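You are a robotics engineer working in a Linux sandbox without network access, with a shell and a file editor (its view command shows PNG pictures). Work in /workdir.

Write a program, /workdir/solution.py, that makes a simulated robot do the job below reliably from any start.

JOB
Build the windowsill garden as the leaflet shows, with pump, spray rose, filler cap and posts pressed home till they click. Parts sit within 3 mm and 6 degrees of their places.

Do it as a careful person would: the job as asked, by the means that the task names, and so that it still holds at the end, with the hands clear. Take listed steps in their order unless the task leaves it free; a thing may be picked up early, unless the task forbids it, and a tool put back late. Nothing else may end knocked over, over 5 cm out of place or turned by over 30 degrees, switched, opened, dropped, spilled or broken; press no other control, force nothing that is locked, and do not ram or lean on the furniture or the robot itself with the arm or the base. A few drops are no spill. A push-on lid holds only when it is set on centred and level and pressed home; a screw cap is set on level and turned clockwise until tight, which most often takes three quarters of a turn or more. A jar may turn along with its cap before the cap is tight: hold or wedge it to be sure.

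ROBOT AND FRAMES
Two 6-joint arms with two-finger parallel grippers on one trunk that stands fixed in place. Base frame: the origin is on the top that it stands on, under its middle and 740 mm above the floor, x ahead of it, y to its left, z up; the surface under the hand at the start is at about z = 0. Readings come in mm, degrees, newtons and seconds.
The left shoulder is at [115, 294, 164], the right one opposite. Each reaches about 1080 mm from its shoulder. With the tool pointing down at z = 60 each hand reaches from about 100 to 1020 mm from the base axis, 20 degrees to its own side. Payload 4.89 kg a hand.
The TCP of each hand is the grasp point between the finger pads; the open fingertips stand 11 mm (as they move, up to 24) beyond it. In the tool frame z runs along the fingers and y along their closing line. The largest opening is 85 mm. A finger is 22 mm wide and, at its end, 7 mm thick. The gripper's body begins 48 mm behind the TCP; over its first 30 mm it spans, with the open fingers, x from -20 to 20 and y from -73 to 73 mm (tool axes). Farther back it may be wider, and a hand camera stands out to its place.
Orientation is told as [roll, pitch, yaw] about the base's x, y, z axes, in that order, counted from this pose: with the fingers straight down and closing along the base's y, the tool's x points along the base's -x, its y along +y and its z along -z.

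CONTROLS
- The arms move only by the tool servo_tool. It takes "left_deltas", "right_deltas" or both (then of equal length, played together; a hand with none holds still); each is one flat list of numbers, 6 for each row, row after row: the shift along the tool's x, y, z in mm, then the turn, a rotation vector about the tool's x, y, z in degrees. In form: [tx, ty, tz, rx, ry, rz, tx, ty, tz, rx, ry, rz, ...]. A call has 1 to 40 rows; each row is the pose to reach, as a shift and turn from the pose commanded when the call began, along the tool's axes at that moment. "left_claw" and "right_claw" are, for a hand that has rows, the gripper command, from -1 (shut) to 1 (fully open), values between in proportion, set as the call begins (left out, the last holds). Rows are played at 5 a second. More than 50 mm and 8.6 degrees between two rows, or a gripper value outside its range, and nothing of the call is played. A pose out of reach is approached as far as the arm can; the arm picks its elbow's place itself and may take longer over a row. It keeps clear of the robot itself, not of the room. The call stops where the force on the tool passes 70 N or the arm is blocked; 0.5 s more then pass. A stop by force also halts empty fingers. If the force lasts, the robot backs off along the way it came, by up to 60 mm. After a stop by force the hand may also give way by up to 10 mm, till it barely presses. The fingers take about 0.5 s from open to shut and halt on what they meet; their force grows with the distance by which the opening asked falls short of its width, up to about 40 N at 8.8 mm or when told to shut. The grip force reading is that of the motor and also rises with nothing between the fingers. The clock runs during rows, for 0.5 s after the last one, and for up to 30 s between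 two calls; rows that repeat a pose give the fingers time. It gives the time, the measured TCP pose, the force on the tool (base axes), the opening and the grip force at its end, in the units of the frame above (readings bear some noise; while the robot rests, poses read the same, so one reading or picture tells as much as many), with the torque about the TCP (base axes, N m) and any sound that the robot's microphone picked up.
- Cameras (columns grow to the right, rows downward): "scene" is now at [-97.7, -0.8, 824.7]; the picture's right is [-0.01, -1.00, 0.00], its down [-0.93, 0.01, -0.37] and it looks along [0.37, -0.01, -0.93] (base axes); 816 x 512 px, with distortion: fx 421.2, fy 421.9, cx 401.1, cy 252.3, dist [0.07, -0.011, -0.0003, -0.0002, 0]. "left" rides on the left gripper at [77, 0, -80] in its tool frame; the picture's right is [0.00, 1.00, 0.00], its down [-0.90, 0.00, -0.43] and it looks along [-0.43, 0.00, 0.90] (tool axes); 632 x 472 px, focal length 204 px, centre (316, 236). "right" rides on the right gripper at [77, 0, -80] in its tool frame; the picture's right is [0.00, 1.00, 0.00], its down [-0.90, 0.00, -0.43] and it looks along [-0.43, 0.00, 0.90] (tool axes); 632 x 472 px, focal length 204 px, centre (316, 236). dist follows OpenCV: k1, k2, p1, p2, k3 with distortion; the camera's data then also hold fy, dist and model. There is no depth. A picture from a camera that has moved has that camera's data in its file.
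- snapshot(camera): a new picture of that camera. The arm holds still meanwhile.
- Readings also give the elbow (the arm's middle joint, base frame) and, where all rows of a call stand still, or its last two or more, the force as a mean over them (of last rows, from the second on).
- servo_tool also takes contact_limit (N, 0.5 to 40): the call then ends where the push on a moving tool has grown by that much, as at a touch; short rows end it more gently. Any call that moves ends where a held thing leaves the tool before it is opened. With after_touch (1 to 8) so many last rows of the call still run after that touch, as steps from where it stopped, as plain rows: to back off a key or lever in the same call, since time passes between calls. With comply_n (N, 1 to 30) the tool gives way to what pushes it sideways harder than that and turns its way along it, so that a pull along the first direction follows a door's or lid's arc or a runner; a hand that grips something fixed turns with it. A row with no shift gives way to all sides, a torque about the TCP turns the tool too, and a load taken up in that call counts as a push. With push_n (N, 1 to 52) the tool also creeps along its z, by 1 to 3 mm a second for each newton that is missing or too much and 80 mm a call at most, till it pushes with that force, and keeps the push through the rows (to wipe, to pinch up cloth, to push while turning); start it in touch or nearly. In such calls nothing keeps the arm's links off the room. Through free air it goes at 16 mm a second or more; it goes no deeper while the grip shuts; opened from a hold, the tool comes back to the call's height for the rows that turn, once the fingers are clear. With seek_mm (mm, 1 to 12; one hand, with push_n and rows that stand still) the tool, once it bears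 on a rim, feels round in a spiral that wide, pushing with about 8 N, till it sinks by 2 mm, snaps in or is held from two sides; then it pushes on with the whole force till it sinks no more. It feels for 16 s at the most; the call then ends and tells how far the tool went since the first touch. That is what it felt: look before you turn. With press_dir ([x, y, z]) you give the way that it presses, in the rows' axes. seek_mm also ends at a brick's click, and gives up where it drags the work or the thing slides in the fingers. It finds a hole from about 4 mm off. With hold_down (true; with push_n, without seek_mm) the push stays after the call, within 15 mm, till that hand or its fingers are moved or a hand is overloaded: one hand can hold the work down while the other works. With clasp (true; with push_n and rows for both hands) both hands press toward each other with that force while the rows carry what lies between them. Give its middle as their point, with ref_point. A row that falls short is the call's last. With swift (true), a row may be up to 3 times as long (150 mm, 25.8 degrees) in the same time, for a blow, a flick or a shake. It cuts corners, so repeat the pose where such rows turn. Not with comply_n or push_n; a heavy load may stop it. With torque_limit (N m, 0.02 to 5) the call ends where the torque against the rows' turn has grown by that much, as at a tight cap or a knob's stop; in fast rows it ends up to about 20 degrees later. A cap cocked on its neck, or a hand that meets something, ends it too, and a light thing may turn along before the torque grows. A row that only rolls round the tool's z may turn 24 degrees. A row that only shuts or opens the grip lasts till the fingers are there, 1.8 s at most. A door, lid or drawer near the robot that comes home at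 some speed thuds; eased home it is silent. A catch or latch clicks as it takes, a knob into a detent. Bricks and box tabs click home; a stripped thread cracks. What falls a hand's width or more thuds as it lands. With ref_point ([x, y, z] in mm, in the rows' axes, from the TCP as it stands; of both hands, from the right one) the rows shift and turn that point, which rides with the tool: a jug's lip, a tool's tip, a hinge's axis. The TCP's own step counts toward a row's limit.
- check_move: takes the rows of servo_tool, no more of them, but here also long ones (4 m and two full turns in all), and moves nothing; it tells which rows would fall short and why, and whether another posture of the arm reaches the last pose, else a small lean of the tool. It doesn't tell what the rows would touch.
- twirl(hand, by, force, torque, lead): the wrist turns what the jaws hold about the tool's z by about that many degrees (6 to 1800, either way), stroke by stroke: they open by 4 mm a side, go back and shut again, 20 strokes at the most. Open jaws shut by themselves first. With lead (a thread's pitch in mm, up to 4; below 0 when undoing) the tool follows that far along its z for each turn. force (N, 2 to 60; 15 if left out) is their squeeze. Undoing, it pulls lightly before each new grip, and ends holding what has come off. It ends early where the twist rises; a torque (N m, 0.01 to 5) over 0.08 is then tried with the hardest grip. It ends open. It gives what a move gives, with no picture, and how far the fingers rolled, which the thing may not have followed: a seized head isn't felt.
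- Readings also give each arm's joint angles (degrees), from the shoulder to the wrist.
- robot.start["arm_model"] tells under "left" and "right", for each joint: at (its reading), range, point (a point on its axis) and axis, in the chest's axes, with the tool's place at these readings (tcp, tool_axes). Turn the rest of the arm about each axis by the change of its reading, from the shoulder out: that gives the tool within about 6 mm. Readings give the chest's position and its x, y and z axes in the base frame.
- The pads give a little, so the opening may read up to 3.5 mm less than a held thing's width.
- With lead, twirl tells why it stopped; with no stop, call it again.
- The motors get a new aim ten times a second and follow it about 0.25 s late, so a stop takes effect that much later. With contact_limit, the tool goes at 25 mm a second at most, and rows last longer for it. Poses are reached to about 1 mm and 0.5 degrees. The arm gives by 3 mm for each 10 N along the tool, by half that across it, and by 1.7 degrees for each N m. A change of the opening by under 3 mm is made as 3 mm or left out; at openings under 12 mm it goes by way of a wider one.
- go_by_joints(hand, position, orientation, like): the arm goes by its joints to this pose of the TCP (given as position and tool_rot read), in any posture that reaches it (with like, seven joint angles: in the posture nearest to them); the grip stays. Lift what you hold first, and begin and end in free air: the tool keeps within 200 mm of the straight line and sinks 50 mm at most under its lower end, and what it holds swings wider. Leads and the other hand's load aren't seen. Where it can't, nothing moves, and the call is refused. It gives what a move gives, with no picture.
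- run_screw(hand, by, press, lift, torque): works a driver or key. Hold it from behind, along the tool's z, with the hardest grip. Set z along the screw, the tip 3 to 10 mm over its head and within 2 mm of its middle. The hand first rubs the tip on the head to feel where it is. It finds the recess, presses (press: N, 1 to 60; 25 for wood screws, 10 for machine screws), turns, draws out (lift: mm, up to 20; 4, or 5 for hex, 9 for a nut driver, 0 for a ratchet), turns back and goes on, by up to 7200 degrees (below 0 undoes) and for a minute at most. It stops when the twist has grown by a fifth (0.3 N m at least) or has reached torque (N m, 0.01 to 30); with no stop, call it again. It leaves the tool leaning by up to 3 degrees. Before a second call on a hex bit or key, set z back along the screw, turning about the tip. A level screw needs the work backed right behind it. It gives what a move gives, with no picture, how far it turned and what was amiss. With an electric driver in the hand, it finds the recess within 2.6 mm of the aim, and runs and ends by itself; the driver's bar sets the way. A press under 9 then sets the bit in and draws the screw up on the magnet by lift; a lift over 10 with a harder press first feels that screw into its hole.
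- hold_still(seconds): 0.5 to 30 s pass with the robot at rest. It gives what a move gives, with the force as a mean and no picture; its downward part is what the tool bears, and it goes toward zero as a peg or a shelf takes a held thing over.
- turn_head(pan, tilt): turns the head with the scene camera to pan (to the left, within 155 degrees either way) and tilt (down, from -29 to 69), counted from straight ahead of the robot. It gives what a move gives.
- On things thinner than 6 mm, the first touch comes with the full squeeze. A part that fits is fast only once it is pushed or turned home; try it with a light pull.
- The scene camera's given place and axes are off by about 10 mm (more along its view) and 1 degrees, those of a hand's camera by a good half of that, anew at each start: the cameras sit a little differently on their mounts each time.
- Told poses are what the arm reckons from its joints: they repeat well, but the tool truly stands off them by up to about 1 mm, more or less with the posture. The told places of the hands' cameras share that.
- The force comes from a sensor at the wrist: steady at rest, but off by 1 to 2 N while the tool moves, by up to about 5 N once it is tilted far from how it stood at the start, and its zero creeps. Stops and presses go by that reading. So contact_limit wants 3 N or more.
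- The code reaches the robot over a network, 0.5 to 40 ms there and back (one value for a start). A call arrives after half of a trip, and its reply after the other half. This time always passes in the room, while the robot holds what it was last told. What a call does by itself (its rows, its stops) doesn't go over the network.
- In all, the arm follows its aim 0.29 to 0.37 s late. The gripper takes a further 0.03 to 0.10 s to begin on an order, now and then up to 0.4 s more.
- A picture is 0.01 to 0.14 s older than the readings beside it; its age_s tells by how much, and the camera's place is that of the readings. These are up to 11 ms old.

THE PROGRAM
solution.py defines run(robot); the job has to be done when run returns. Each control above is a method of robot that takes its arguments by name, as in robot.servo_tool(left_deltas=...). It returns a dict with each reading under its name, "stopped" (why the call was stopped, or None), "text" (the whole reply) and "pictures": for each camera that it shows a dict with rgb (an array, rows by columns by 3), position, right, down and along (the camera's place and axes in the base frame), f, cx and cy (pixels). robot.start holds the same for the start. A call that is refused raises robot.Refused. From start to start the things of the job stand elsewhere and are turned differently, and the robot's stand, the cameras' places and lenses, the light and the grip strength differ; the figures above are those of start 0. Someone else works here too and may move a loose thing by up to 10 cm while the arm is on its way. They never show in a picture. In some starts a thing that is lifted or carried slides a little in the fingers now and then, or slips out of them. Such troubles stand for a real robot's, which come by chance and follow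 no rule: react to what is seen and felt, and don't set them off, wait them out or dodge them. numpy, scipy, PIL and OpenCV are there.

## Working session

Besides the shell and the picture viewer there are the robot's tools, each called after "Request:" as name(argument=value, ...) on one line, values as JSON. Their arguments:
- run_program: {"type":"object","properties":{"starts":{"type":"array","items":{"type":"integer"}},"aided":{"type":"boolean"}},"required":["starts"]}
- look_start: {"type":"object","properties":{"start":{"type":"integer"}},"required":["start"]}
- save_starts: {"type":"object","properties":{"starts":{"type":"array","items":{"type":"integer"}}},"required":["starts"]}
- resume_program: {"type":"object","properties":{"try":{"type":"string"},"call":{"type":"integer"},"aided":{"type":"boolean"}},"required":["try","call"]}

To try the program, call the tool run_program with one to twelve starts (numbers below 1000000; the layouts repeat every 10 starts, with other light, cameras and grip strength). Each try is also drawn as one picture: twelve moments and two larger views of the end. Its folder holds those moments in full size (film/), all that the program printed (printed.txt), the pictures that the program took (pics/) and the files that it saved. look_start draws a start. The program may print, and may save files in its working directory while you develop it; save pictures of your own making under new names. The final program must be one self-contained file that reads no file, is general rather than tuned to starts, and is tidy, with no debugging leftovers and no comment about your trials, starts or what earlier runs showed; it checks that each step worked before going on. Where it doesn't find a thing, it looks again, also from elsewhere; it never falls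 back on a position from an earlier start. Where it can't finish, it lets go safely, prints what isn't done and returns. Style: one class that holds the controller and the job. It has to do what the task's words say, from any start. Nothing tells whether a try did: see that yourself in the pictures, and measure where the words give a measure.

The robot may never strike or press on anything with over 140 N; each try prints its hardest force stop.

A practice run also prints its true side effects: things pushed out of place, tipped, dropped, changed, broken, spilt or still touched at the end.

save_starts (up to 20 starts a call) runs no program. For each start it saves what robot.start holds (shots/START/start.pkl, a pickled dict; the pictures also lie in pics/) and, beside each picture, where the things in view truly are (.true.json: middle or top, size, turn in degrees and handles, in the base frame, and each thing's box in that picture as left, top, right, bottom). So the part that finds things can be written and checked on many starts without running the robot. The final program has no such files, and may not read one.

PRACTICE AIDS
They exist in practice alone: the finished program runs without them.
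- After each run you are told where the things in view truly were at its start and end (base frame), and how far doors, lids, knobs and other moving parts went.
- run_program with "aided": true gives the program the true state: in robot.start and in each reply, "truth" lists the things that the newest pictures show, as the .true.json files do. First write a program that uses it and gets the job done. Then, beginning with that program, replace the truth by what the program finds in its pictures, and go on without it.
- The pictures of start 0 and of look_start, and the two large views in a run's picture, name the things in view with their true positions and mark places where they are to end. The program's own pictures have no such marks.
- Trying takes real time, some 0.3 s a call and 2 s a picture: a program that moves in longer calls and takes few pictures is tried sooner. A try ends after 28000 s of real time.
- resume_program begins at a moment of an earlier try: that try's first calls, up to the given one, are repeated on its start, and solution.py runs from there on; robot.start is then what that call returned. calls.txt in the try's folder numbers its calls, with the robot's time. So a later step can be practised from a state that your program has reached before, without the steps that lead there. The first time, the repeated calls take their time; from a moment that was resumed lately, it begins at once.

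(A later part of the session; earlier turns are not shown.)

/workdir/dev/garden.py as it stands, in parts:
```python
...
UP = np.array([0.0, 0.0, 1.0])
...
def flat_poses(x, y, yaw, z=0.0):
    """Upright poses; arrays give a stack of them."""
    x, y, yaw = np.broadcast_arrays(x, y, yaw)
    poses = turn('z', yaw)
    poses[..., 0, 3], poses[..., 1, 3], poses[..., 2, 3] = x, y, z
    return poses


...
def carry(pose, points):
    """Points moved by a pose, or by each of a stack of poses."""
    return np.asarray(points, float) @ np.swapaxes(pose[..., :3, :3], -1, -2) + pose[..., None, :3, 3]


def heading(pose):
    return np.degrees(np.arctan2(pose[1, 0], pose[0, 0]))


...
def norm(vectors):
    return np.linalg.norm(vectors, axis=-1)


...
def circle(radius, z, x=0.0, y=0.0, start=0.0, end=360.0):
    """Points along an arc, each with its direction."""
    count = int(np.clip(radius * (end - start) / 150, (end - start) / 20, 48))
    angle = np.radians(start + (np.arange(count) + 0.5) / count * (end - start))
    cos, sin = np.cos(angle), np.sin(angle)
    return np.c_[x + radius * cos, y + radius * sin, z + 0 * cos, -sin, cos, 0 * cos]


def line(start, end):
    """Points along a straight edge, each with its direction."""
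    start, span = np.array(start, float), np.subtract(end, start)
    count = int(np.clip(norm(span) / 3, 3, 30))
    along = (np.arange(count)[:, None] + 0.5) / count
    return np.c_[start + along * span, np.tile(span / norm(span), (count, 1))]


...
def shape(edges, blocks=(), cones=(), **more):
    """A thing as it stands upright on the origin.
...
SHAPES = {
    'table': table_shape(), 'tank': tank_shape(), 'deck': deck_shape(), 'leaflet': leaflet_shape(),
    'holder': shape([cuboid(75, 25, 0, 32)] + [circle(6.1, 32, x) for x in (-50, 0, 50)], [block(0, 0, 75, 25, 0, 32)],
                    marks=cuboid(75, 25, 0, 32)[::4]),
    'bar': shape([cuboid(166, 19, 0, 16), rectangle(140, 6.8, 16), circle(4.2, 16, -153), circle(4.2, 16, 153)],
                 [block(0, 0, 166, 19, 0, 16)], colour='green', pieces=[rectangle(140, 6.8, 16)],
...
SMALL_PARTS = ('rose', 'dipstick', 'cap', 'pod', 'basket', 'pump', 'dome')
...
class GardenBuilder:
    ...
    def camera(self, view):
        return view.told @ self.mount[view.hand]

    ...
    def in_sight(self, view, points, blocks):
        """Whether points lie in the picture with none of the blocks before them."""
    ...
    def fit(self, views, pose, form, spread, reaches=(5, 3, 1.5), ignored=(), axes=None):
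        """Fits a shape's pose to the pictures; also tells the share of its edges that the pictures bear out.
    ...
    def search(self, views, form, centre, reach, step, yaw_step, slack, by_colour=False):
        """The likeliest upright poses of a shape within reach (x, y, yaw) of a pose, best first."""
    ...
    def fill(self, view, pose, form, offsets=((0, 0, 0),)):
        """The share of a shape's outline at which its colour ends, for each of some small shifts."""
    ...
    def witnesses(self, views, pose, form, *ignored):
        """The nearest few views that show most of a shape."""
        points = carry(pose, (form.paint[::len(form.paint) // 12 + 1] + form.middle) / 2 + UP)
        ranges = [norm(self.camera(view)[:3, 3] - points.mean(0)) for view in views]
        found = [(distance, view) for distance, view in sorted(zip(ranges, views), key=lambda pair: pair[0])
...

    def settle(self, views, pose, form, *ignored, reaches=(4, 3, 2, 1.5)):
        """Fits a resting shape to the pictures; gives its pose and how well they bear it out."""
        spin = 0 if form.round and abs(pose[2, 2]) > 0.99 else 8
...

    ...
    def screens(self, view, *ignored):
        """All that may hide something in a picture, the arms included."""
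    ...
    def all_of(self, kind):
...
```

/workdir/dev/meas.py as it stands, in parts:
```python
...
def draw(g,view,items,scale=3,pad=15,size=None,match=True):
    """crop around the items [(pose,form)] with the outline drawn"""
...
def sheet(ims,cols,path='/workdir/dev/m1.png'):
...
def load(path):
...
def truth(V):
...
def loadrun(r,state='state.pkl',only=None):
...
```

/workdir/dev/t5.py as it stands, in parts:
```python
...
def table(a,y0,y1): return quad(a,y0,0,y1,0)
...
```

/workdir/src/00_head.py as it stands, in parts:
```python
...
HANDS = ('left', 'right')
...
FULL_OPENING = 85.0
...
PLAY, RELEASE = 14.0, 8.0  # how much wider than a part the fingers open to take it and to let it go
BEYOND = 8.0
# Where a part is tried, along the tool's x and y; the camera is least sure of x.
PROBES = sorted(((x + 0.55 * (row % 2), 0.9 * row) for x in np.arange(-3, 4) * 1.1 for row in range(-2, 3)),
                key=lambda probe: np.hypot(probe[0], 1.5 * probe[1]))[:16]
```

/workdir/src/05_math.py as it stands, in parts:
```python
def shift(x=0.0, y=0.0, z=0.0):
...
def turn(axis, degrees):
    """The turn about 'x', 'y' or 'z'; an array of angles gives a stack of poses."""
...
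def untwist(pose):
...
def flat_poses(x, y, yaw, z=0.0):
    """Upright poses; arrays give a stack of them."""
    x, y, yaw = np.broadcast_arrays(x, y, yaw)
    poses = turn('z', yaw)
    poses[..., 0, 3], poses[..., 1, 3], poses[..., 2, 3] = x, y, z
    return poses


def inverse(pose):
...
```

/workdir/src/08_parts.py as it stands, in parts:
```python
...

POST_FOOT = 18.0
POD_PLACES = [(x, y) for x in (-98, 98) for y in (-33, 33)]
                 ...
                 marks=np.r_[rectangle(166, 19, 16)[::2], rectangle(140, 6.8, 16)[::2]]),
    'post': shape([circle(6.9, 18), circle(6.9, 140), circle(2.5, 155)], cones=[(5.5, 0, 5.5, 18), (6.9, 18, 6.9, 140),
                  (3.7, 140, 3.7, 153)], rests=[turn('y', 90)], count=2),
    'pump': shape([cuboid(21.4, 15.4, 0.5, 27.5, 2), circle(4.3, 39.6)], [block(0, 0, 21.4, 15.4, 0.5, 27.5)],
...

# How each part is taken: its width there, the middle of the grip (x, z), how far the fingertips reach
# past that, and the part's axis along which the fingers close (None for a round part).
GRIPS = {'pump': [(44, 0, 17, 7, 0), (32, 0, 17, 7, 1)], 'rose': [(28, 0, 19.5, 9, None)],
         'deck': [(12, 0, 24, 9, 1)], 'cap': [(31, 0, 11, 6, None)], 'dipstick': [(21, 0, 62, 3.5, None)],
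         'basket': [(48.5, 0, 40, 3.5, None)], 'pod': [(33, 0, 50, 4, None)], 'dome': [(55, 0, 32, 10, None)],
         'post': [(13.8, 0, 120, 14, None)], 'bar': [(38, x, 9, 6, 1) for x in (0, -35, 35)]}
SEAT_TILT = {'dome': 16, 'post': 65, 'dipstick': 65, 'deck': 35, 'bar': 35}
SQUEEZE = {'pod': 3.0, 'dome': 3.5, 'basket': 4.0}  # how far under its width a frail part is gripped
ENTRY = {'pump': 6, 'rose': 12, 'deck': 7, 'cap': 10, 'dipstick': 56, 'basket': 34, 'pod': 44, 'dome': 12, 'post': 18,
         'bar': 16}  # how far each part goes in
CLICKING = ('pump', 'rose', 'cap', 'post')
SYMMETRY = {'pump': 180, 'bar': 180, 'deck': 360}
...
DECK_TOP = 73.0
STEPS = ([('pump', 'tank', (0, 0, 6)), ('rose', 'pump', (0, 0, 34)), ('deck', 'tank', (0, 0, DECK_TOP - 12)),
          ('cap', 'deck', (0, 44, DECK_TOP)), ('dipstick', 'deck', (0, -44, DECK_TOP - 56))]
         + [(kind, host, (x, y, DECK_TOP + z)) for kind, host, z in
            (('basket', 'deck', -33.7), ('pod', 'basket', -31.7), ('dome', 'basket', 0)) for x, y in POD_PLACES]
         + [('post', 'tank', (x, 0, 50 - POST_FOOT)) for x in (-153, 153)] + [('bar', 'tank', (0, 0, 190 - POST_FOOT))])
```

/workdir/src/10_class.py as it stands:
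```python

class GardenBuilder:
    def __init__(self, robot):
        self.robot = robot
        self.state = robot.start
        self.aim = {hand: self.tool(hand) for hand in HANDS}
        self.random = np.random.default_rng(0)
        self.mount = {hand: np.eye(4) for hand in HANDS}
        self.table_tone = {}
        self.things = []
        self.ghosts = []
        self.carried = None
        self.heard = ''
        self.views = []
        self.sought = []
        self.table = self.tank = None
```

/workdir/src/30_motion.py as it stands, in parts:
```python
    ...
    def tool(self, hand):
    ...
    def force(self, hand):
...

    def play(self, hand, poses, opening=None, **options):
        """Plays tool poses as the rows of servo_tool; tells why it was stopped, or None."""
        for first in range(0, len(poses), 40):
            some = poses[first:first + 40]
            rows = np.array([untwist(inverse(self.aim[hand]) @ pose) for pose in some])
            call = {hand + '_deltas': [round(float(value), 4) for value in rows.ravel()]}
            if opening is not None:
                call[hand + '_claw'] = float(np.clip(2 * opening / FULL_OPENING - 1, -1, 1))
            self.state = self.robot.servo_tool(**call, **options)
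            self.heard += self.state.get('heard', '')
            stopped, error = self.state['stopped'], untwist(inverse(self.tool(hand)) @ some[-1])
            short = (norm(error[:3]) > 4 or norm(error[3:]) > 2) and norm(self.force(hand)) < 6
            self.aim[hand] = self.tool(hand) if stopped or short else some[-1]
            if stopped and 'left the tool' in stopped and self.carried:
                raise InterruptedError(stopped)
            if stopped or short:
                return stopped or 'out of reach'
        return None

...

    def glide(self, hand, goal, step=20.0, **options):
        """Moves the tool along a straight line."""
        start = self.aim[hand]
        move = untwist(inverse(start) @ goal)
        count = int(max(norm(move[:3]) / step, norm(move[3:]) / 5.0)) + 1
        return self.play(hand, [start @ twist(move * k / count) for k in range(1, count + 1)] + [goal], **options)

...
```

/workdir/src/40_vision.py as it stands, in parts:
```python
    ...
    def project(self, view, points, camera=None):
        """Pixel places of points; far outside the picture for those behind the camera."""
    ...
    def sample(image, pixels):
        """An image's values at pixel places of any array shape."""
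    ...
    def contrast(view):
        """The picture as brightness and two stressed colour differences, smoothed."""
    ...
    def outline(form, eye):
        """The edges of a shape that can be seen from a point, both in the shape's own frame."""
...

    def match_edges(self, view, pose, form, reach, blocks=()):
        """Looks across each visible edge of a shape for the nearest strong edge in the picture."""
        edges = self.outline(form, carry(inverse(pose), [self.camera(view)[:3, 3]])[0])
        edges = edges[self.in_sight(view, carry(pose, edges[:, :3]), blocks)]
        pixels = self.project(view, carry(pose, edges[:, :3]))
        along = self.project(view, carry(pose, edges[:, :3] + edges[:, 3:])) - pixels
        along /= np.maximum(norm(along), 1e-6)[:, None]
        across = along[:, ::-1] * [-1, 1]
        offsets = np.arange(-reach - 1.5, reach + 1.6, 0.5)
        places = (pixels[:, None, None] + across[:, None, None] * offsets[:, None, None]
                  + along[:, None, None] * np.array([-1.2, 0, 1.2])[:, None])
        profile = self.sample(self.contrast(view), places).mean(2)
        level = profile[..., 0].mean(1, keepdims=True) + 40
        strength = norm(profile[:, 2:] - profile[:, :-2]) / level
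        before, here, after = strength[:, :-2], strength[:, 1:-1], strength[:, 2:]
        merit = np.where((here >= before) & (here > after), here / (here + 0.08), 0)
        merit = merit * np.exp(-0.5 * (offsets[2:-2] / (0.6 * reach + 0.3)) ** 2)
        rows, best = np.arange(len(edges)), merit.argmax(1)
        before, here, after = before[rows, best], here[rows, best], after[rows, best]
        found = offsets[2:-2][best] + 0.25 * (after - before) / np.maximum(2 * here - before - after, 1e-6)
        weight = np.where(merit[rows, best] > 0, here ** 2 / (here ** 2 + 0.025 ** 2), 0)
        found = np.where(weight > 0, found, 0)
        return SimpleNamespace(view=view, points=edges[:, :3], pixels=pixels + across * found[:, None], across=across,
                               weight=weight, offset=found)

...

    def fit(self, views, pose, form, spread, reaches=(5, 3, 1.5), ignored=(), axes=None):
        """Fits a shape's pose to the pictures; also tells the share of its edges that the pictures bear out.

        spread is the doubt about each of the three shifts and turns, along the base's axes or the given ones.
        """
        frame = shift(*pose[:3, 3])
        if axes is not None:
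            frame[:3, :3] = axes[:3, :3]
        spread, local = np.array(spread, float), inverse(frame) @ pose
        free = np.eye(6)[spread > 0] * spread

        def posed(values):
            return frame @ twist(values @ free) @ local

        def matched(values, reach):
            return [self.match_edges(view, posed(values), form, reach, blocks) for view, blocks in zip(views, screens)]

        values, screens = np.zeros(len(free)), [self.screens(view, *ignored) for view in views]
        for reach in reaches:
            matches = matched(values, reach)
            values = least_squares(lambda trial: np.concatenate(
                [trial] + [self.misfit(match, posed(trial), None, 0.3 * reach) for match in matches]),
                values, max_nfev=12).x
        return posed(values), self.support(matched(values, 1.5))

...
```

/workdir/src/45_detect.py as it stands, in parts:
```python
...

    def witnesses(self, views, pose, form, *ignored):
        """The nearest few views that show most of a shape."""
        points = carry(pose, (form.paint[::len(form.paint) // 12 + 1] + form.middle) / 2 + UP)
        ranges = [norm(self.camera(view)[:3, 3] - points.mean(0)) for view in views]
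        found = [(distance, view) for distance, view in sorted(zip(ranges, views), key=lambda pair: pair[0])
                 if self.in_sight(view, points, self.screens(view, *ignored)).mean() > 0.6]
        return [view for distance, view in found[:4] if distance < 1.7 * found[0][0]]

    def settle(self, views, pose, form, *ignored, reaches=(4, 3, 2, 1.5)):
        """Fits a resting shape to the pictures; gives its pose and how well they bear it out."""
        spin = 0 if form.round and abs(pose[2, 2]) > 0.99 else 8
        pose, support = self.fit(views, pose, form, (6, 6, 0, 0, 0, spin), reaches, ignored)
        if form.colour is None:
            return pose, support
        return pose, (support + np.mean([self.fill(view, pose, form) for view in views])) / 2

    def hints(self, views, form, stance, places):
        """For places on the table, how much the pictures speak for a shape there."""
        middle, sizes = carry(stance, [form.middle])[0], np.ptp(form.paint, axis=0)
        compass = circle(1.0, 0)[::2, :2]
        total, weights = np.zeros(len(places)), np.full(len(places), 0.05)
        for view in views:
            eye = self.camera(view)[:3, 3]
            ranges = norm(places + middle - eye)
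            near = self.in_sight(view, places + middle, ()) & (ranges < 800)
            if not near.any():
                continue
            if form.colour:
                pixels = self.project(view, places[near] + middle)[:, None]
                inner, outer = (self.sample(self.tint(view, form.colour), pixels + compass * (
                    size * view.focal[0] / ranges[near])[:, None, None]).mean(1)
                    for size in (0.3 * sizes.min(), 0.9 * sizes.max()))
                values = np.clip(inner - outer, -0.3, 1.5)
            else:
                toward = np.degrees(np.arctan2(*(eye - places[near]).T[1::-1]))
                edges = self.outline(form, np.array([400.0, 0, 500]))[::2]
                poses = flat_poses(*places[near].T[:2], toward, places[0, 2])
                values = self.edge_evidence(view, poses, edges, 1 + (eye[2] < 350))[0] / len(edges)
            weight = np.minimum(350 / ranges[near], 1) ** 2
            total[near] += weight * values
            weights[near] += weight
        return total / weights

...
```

```bash
cd /workdir/dev && export OMP_NUM_THREADS=1; cat > t17.py <<'E'
from meas import *
g,V=loadrun('013_start5','state0.pkl',only=lambda v:v.call<=155); V=[v for v in V if v.call<=155]
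T=[t for t in truth(V) if 'bar' in t['name']]; print(T[:1],len(V))
t=T[0]; pose=flat_poses(*t['centre'][:2],t['yaw']); f=SHAPES['bar']
W=g.witnesses(V,pose,f); print([v.index for v in W]); p,s=g.settle(W,pose,f); print(p[:3,3],heading(p),s,[g.fill(v,p,f) for v in W],g.fit(W,p,f,(1,1,0,0,0,1))[1])
for n in (18,len(V)):
  P=g.search(V[:n],f,g.table.pose,(620,470,90),14,6,4,True); print([(q[:2,3].round(),round(heading(q))) for q in P])
sheet([draw(g,v,[(p,f)],size=(400,300)) for v in W],4)
E
python3 t17.py
```

```text
[{'name': 'lamp bar', 'centre': [-55.0, -133.0, 8.0], 'size': [332.0, 38.0, 16.0], 'yaw': -59.0, 'tilt': 0, 'foot_top_z': [0.0, 16.0]}] 43
[35, 20]
[ -55.10701975 -132.81383582    0.        ] -59.10960518464689 0.8699995843915139 [array([0.91428571]), array([0.83924234])] 0.8634206606087981
[(array([ -48., -132.]), -59), (array([ -35., -149.]), -57), (array([-64., -99.]), -57), (array([ -24., -194.]), -61), (array([ 501., -187.]), -141), (array([ 552., -153.]), -145)]
[(array([ -56., -131.]), -59), (array([ -64., -115.]), -59), (array([ -26., -175.]), -61), (array([ 501., -187.]), -141), (array([ 543., -148.]), -145), (array([ 597., -131.]), -155)]
```

```bash
cd /workdir/runs && for r in 013_start0 013_start5; do grep -B1 -E " lower .*\] (56|44) 4 " $r/log.txt | grep play | sed -E 's/ +/ /g' | sed -E "s/None \{'contact_limit': [0-9]+\}//; s/: the force on the tool changed by as much as/STOP/" | cut -c1-140; done; grep -A3 -E "^# (277|428|488) " 013_start0/replies.txt | cut -c1-260 | head -20; python3 - <<'E'
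import re,numpy as np
for r in ('013_start0','013_start5'):
    L=open(f'/workdir/runs/{r}/log.txt').read().split('\n'); out=[]
    for i,l in enumerate(L):
        if re.match(r'\[\d+ t\d+\] +take ',l) and l.endswith('True'):
            m=re.search(r'fit (\w+) .*moved \[([^]]*)\].*sup (\S+)',L[i-3]); d=np.array(m.group(2).split(),float); out.append(f"{m.group(1)[:4]} {d[0]:.1f},{d[1]:.1f} {m.group(3)}")
    print('; '.join(out))
E
```

```text
[278 t497] play r 34  err [ 0.64 0.1 56.5 ] F [-0.1 -0.3 -0.2] gap 20.7 32.3 )STOP 
[429 t709] play l 30  err [ 0.31 -0.15 11.76] F [ 0.8 -0.9 0.7] gap 33.3 18.4 STOP 
[459 t747] play l 30  err [-0.43 -0.09 25.53] F [-1. -0.3 -0.3] gap 33.3 17.9 STOP 
[489 t787] play l 30  err [ 0.59 -0.12 11.76] F [ 0.1 -0.6 0.7] gap 32.8 17.4 STOP 
[520 t834] play r 30  err [-0.67 0.08 28.47] F [-0.1 0. -0.7] gap 32.5 17.8 )STOP 
[380 t869] play r 34  err [-0.42 0.26 6.53] F [ 0.1 -0.9 0.3] gap 20.5 30.7 )STOP 
[531 t1083] play l 30  err [-1.03 0.02 26.48] F [0.5 1.3 0.3] gap 32.9 17.3 STOP 
[561 t1121] play l 30  err [-0.66 0.59 27.55] F [-0.8 1.2 0.9] gap 33.1 18.3 STOP 
[591 t1162] play l 30  err [-0.56 0.02 19.93] F [-1.2 1.1 0.3] gap 32.9 18.2 STOP 
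[646 t1242] play l 30  err [ 0.2 -0.11 9.54] F [-0.3 1.2 1.3] gap 32.9 17.8 STOP 
# 277 servo_tool {'right_deltas': (2, [0.0669, -0.7751, 3.2915, 0.0865, -0.2249, -0.0173])} 
 time: 494.2
left_position: [334.4, 401.6, 531.0]
left_tool_rot: [-0.3, 0.0, 0.3]
--
# 428 servo_tool {'left_deltas': (2, [0.0137, 0.0518, 3.3572, -0.0283, 0.1517, 0.3138])} 
 time: 704.0
left_position: [376.8, 179.0, 153.8]
left_tool_rot: [0.4, 0.3, -19.7]
--
# 488 servo_tool {'left_deltas': (2, [0.2677, 0.7228, 2.2673, -0.0267, 0.1732, -0.1103])} 
 time: 782.6
left_position: [229.0, 51.0, 154.2]
left_tool_rot: [-0.1, 2.2, -49.3]
pump -0.2,-0.2 0.75; pump -0.2,0.0 0.64; rose -0.2,0.0 0.64; deck 0.3,0.2 0.77; cap 0.1,-0.2 0.67; dips -0.5,0.1 0.67; bask 0.5,0.1 0.62; bask -0.4,-0.1 0.62; bask 0.1,0.2 0.66; bask 0.3,0.4 0.62; pod 0.8,0.3 0.71; pod -0.3,0.3 0.74; pod -0.1,0.3 0.73; pod 0.0,0.0 0.69; dome 0.1,0.1 0.58; dome -0.4,0.3 0.75; dome -0.2,0.0 0.71; dome 0.2,0.4 0.71; post 0.1,0.0 0.6; post -0.6,-0.1 0.62; bar -0.0,0.1 0.78
pump -0.4,0.1 0.53; pump -1.2,0.4 0.67; pump 0.3,0.2 0.52; rose -0.7,0.1 0.75; deck -0.6,0.1 0.64; cap 0.4,-0.1 0.77; dips 0.2,-0.3 0.73; bask 0.5,0.2 0.64; bask -0.5,0.0 0.65; bask 0.5,0.2 0.57; bask 0.2,0.2 0.58; pod 0.7,-0.1 0.71; pod 0.0,0.3 0.68; pod -0.6,0.1 0.76; pod -0.3,-0.1 0.65; pod 0.2,-0.1 0.74; dome -0.1,-0.3 0.49; dome 0.3,0.1 0.56; dome 0.4,0.0 0.55; dome 0.7,0.3 0.66; dome 0.3,-0.2 0.62; dome 0.0,0.0 0.59
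```

```bash
cd /workdir/dev && export OMP_NUM_THREADS=1; cat > t17.py <<'E'
from meas import *
g,V=loadrun('013_start5','state0.pkl',only=lambda v:v.call<=155); V=[v for v in V if v.call<=155]
g.things=[t for t in g.things if t.kind not in SMALL_PARTS]; f=SHAPES['bar']
for n in (18,21,25):
  P=g.search(V[:n],f,g.table.pose,(620,470,90),14,6,4,True)[:2]
  for q in P:
    W=g.witnesses(V[:n],q,f); print(n,q[:2,3].round(),round(heading(q)),[v.index for v in W],[(lambda r:(r[0][:2,3].round(),round(r[1],2)))(g.settle(W,q,f))] if W else None)
pose=flat_poses(-55,-133,-59); pts=carry(pose,(f.paint[::len(f.paint)//12+1]+f.middle)/2+UP)
print([(v.index,round(g.in_sight(v,pts,()).mean(),1),round(g.in_sight(v,pts,g.screens(v)).mean(),1)) for v in V[:26] if g.in_sight(v,pts,()).mean()>0])
E
python3 t17.py
```

```text
18 [ -48. -132.] -59 [14, 13, 17, 4] [(array([ -46., -126.]), np.float64(0.31))]
18 [ -35. -149.] -57 [14, 13, 17, 4] [(array([ -32., -149.]), np.float64(0.27))]
21 [ -55. -130.] -59 [20, 14, 13, 17] [(array([ -54., -132.]), np.float64(0.42))]
21 [ -44. -153.] -61 [20, 14, 13, 17] [(array([ -44., -150.]), np.float64(0.38))]
25 [ -56. -131.] -59 [20, 23, 14, 13] [(array([ -56., -133.]), np.float64(0.56))]
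25 [ -64. -115.] -59 [20, 23, 14, 17] [(array([ -65., -118.]), np.float64(0.5))]
[(2, np.float64(1.0), np.float64(0.7)), (3, np.float64(1.0), np.float64(0.7)), (4, np.float64(1.0), np.float64(1.0)), (6, np.float64(1.0), np.float64(1.0)), (11, np.float64(0.5), np.float64(0.5)), (13, np.float64(1.0), np.float64(0.7)), (14, np.float64(1.0), np.float64(1.0)), (17, np.float64(1.0), np.float64(0.8)), (18, np.float64(0.5), np.float64(0.5)), (20, np.float64(1.0), np.float64(1.0)), (23, np.float64(1.0), np.float64(1.0)), (24, np.float64(1.0), np.float64(0.0))]
```

```bash
cd /workdir/dev && export OMP_NUM_THREADS=1; cat > t17.py <<'E'
from meas import *
g,V=loadrun('013_start5','state0.pkl',only=lambda v:v.call<=155); V=[v for v in V if v.call<=155]
g.things=[t for t in g.things if t.kind not in SMALL_PARTS]; f=SHAPES['bar']
pose=flat_poses(-55.1,-132.8,-59.1); ims=[]
for i in (20,23,14,13,17,4):
    v=V[i]; print(i,v.hand,round(norm(g.camera(v)[:3,3]-pose[:3,3])),g.fill(v,pose,f).round(2),round(g.fit([v],pose,f,(.1,.1,0,0,0,.1),(1.5,))[1],2)); ims.append(draw(g,v,[(pose,f)],size=(330,250)))
sheet(ims,3)
E
python3 t17.py
```

```text
20 left 450 [0.84] 0.79
23 left 644 [0.91] 0.78
14 left 683 [0.] 0.5
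13 left 688 [0.] 0.52
17 left 702 [0.] 0.49
4 right 762 [0.83] 0.87
```

View /workdir/dev/m1.png

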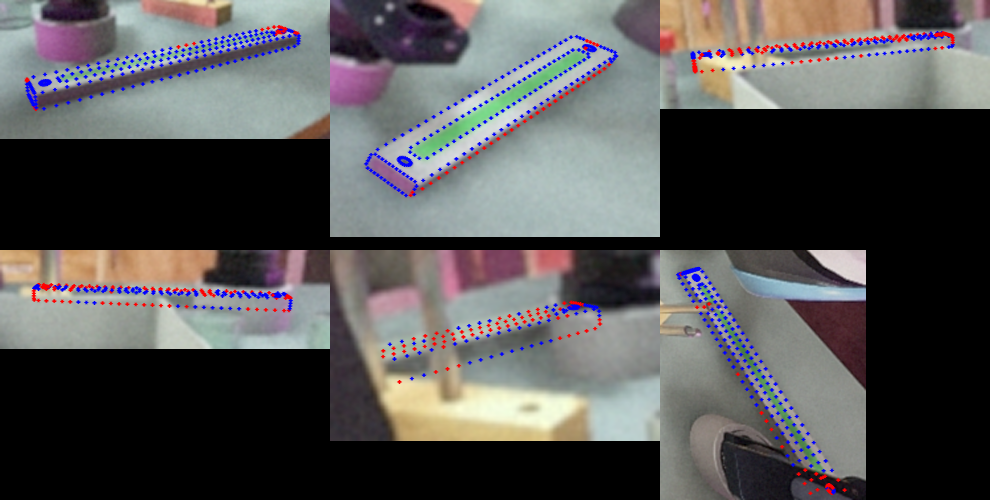

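```bash
cd /workdir && cp -r src /tmp/src_v13 && python3 - <<'E'
import re
def sub(path,old,new,count=1):
    s=open(path).read(); assert old in s,(path,old[:60]); open(path,'w').write(s.replace(old,new,count))
# ---- head
sub('src/00_head.py',"BEYOND = 8.0\n","BEYOND = 5.0  # how far past its expected end the hand feels for a contact\nGIVE = np.array([0.15, 0.15, 0.3])  # of the arm along the tool's axes, in mm per N\n")
sub('src/00_head.py',"key=lambda probe: np.hypot(probe[0], 1.5 * probe[1]))[:16]\n","key=lambda probe: np.hypot(probe[0], 1.5 * probe[1]))[:16]\n\n")
sub('src/05_math.py',"x, y, yaw = np.broadcast_arrays(x, y, yaw)","x, y, yaw, z = np.broadcast_arrays(x, y, yaw, z)")
# ---- parts
sub('src/08_parts.py',"POST_FOOT = 18.0","POST_FOOT = 26.0")
sub('src/08_parts.py',"""    'post': shape([circle(6.9, 18), circle(6.9, 140), circle(2.5, 155)], cones=[(5.5, 0, 5.5, 18), (6.9, 18, 6.9, 140),
                  (3.7, 140, 3.7, 153)], rests=[turn('y', 90)], count=2),""",
"""    'post': shape([circle(6.9, POST_FOOT), circle(6.9, 148), circle(2.5, 163)],
                  cones=[(5.5, 0, 5.5, POST_FOOT), (6.9, POST_FOOT, 6.9, 148), (3.7, 148, 3.7, 161)],
                  marks=np.concatenate([line([-75, y, 7], [75, y, 7])[::2] for y in (-7, 7)]),
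                  rests=[turn('y', 90)], count=2),""")
sub('src/08_parts.py',"GRIPS = {'pump': [(44, 0, 17, 7, 0), (32, 0, 17, 7, 1)]","GRIPS = {'pump': [(32, 0, 17, 7, 1), (44, 0, 17, 7, 0)]")
sub('src/08_parts.py',"'post': [(13.8, 0, 120, 14, None)]","'post': [(13.8, 0, 128, 14, None)]")
sub('src/08_parts.py',"# How each part is taken: its width there,","# How each part is taken, the best way first: its width there,")
sub('src/08_parts.py',"""ENTRY = {'pump': 6, 'rose': 12, 'deck': 7, 'cap': 10, 'dipstick': 56, 'basket': 34, 'pod': 44, 'dome': 12, 'post': 18,
         'bar': 16}  # how far each part goes in
""","""# How far each part goes into its seat, and how much of that may be left when it first bears.
ENTRY = {'pump': (6, 2.3), 'rose': (12, 8), 'deck': (7, 2.3), 'cap': (9, 5), 'dipstick': (55, 50), 'basket': (34, 25),
         'pod': (43, 35), 'dome': (12, 4), 'post': (POST_FOOT, 20), 'bar': (16, 3)}
""")
sub('src/08_parts.py',"('cap', 'deck', (0, 44, DECK_TOP)), ('dipstick', 'deck', (0, -44, DECK_TOP - 56))]","('cap', 'deck', (0, 44, DECK_TOP + 1)), ('dipstick', 'deck', (0, -44, DECK_TOP - 55))]")
sub('src/08_parts.py',"(('basket', 'deck', -33.7), ('pod', 'basket', -31.7), ('dome', 'basket', 0))","(('basket', 'deck', -34), ('pod', 'basket', -31), ('dome', 'basket', 0))")
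sub('src/08_parts.py',"(0, 0, 190 - POST_FOOT))])","(0, 0, 172))])")
# ---- class
sub('src/10_class.py',"        self.random =","        self.unloaded = {hand: self.force(hand) for hand in HANDS}\n        self.random =")
# ---- motion
s=open('src/30_motion.py').read()
a=s.index("    def play(self"); b=s.index("    def glide(self")
s=s[:a]+'''    def load(self, hand):
        """The force on a hand beyond what it read when it last rested in free air."""
        return self.force(hand) - self.unloaded[hand]

    def call(self, control, **arguments):
        self.state = getattr(self.robot, control)(**arguments)
        self.heard += self.state.get('heard') or ''

    def rest(self, hand):
        """Lets a hand come to rest in free air."""
        self.call('hold_still', seconds=0.5)
        self.aim[hand], self.unloaded[hand] = self.tool(hand), self.force(hand)

    def away(self, hand, pose):
        error = untwist(inverse(self.tool(hand)) @ pose)
        return norm(error[:3]) > 4 or norm(error[3:]) > 2

    def play(self, hand, poses, opening=None, **options):
        """Plays tool poses as the rows of servo_tool; tells why it was stopped, or None."""
        for first in range(0, len(poses), 40):
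            some = poses[first:first + 40]
            rows = np.array([untwist(inverse(self.aim[hand]) @ pose) for pose in some])
            options[hand + '_deltas'] = [round(float(value), 4) for value in rows.ravel()]
            if opening is not None:
                options[hand + '_claw'] = float(np.clip(2 * opening / FULL_OPENING - 1, -1, 1))
            self.call('servo_tool', **options)
            self.aim[hand], stopped = some[-1], self.state['stopped']
            if stopped:
                self.aim[hand] = self.tool(hand) @ shift(*-GIVE * (self.load(hand) @ self.tool(hand)[:3, :3]))
                if self.carried and 'left the tool' in stopped:
                    raise InterruptedError(stopped)
                return stopped
            if self.away(hand, some[-1]) and norm(self.load(hand)) < 6:
                self.rest(hand)
                if self.away(hand, some[-1]):
                    return 'out of reach'
        return None

'''+s[b:]
open('src/30_motion.py','w').write(s)
# ---- vision
s=open('src/40_vision.py').read()
a=s.index("    def match_edges(self"); b=s.index("        before, here, after = strength[:, :-2]")
s=s[:a]+'''    def cross_edges(self, view, pose, form, offsets, blocks):
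        """The visible edge points of a shape, their pixel places and normals, and the picture's slopes across them."""
        edges = self.outline(form, carry(inverse(pose), [self.camera(view)[:3, 3]])[0])
        edges = edges[self.in_sight(view, carry(pose, edges[:, :3]), blocks)]
        pixels = self.project(view, carry(pose, edges[:, :3]))
        along = self.project(view, carry(pose, edges[:, :3] + edges[:, 3:])) - pixels
        along /= np.maximum(norm(along), 1e-6)[:, None]
        across = along[:, ::-1] * [-1, 1]
        places = (pixels[:, None, None] + across[:, None, None] * offsets[:, None, None]
                  + along[:, None, None] * np.array([-1.2, 0, 1.2])[:, None])
        profile = self.sample(self.contrast(view), places).mean(2)
        level = profile[..., 0].mean(1, keepdims=True) + 40
        return edges[:, :3], pixels, across, norm(profile[:, 2:] - profile[:, :-2]) / level

    def clarity(self, views, pose, form, *ignored):
        """The share of a shape's edges that stand out from their surroundings, however faint they are."""
        offsets = np.arange(-7, 7.1, 0.5)
        slopes = np.concatenate([self.cross_edges(view, pose, form, offsets, self.screens(view, *ignored))[-1]
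                                 for view in views])
        if not len(slopes):
            return 0.0
        near = slopes[:, np.abs(offsets[1:-1]) <= 1].max(1)
        around = np.percentile(slopes[:, np.abs(offsets[1:-1]) >= 2], 60, axis=1)
        return np.clip((near - 1.3 * around) / (0.6 * near + 0.004), 0, 1).sum() / (len(slopes) + 3)

    def match_edges(self, view, pose, form, reach, blocks=()):
        """Looks across each visible edge of a shape for the nearest strong edge in the picture."""
        offsets = np.arange(-reach - 1.5, reach + 1.6, 0.5)
        points, pixels, across, strength = self.cross_edges(view, pose, form, offsets, blocks)
'''+s[b:]
s=s.replace("rows, best = np.arange(len(edges)), merit.argmax(1)","rows, best = np.arange(len(points)), merit.argmax(1)").replace("SimpleNamespace(view=view, points=edges[:, :3], pixels","SimpleNamespace(view=view, points=points, pixels")
s=s.replace("ignored=(), axes=None):","ignored=(), frame=None):").replace("""along the base's axes or the given ones.
        \"\"\"
        frame = shift(*pose[:3, 3])
        if axes is not None:
            frame[:3, :3] = axes[:3, :3]
""","""in the given frame or at the shape's origin.
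        \"\"\"
        frame = shift(*pose[:3, 3]) if frame is None else frame
""")
open('src/40_vision.py','w').write(s)
# ---- detect
sub('src/45_detect.py','''    def witnesses(self, views, pose, form, *ignored):
        """The nearest few views that show most of a shape."""''','''    def remoteness(self, view, points):
        """The distance from the camera to points, counted as longer where the view of them is flat."""
        rays = self.camera(view)[:3, 3] - points
        return norm(rays) / np.clip(1.4 * rays[..., 2] / norm(rays), 0.1, 1)

    def witnesses(self, views, pose, form, *ignored):
        """The nearest few views that show most of a shape."""''')
sub('src/45_detect.py',"ranges = [norm(self.camera(view)[:3, 3] - points.mean(0)) for view in views]","ranges = [self.remoteness(view, points.mean(0)) for view in views]")
sub('src/45_detect.py',"            return pose, support\n","            return pose, self.clarity(views, pose, form, *ignored)\n")
sub('src/45_detect.py',"toward, places[0, 2])","toward, places[near, 2])")
sub('src/45_detect.py',"weight = np.minimum(350 / ranges[near], 1) ** 2","weight = np.minimum(350 / self.remoteness(view, places[near]), 1) ** 2")
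E
dev/build.sh; cd dev; export OMP_NUM_THREADS=1; cat > t18.py <<'E'
from meas import *
import re
# tank truth over time, holder/post clarity
g,V=loadrun('013_start5',only=lambda v:False)
print(sorted({(tuple(t['centre']),t['yaw'],t['tilt']) for v in V for t in v.truth or [] if t['name'].endswith('tank')}))
for run in ('013_start5','013_start13','013_start0','010_start3'):
    g,V=loadrun(run,'state0.pkl',only=lambda v:v.index<18); V=V[:18]; h=g.all_of('holder')[0]; g.things=[t for t in g.things if t.kind not in('post',)]
    out=[g.settle(g.witnesses(V,h.pose,h.form,h),h.pose,h.form,h)[1]]; f=SHAPES['post']
    for x in(-50,0,50):
        p=h.pose@shift(x,0,6); out.append(g.settle(g.witnesses(V,p,f),p,f,reaches=(2,1.5))[1])
    g.things=[t for t in g.things if t is not h]; f=h.form
    P=g.search(V[:8],f,g.table.pose,(620,470,90),14,10,4); print(run,np.round(out,2),[round(g.settle(W,p,f)[1],2) for p in P for W in [g.witnesses(V[:8],p,f)] if W])
E
python3 t18.py
```

```text
1475 dev/garden.py
[((386.0, 61.0, 34.0), -141.0, 0), ((386.0, 62.0, 34.0), -141.0, 0)]
013_start5 [0.88 0.31 0.66 0.59] [np.float32(0.87), np.float32(0.37), np.float32(0.37), np.float32(0.51)]
013_start13 [0.87 0.39 0.71 0.69] [np.float32(0.87), np.float32(0.45), np.float32(0.62), np.float32(0.45), np.float32(0.36), np.float32(0.38)]
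013_start0 [0.84 0.39 0.75 0.68] [np.float32(0.84), np.float32(0.47), np.float32(0.47), np.float32(0.5)]
010_start3 [0.88 0.43 0.75 0.71] [np.float32(0.87), np.float32(0.42), np.float32(0.42), np.float32(0.42), np.float32(0.4), np.float32(0.37)]
```

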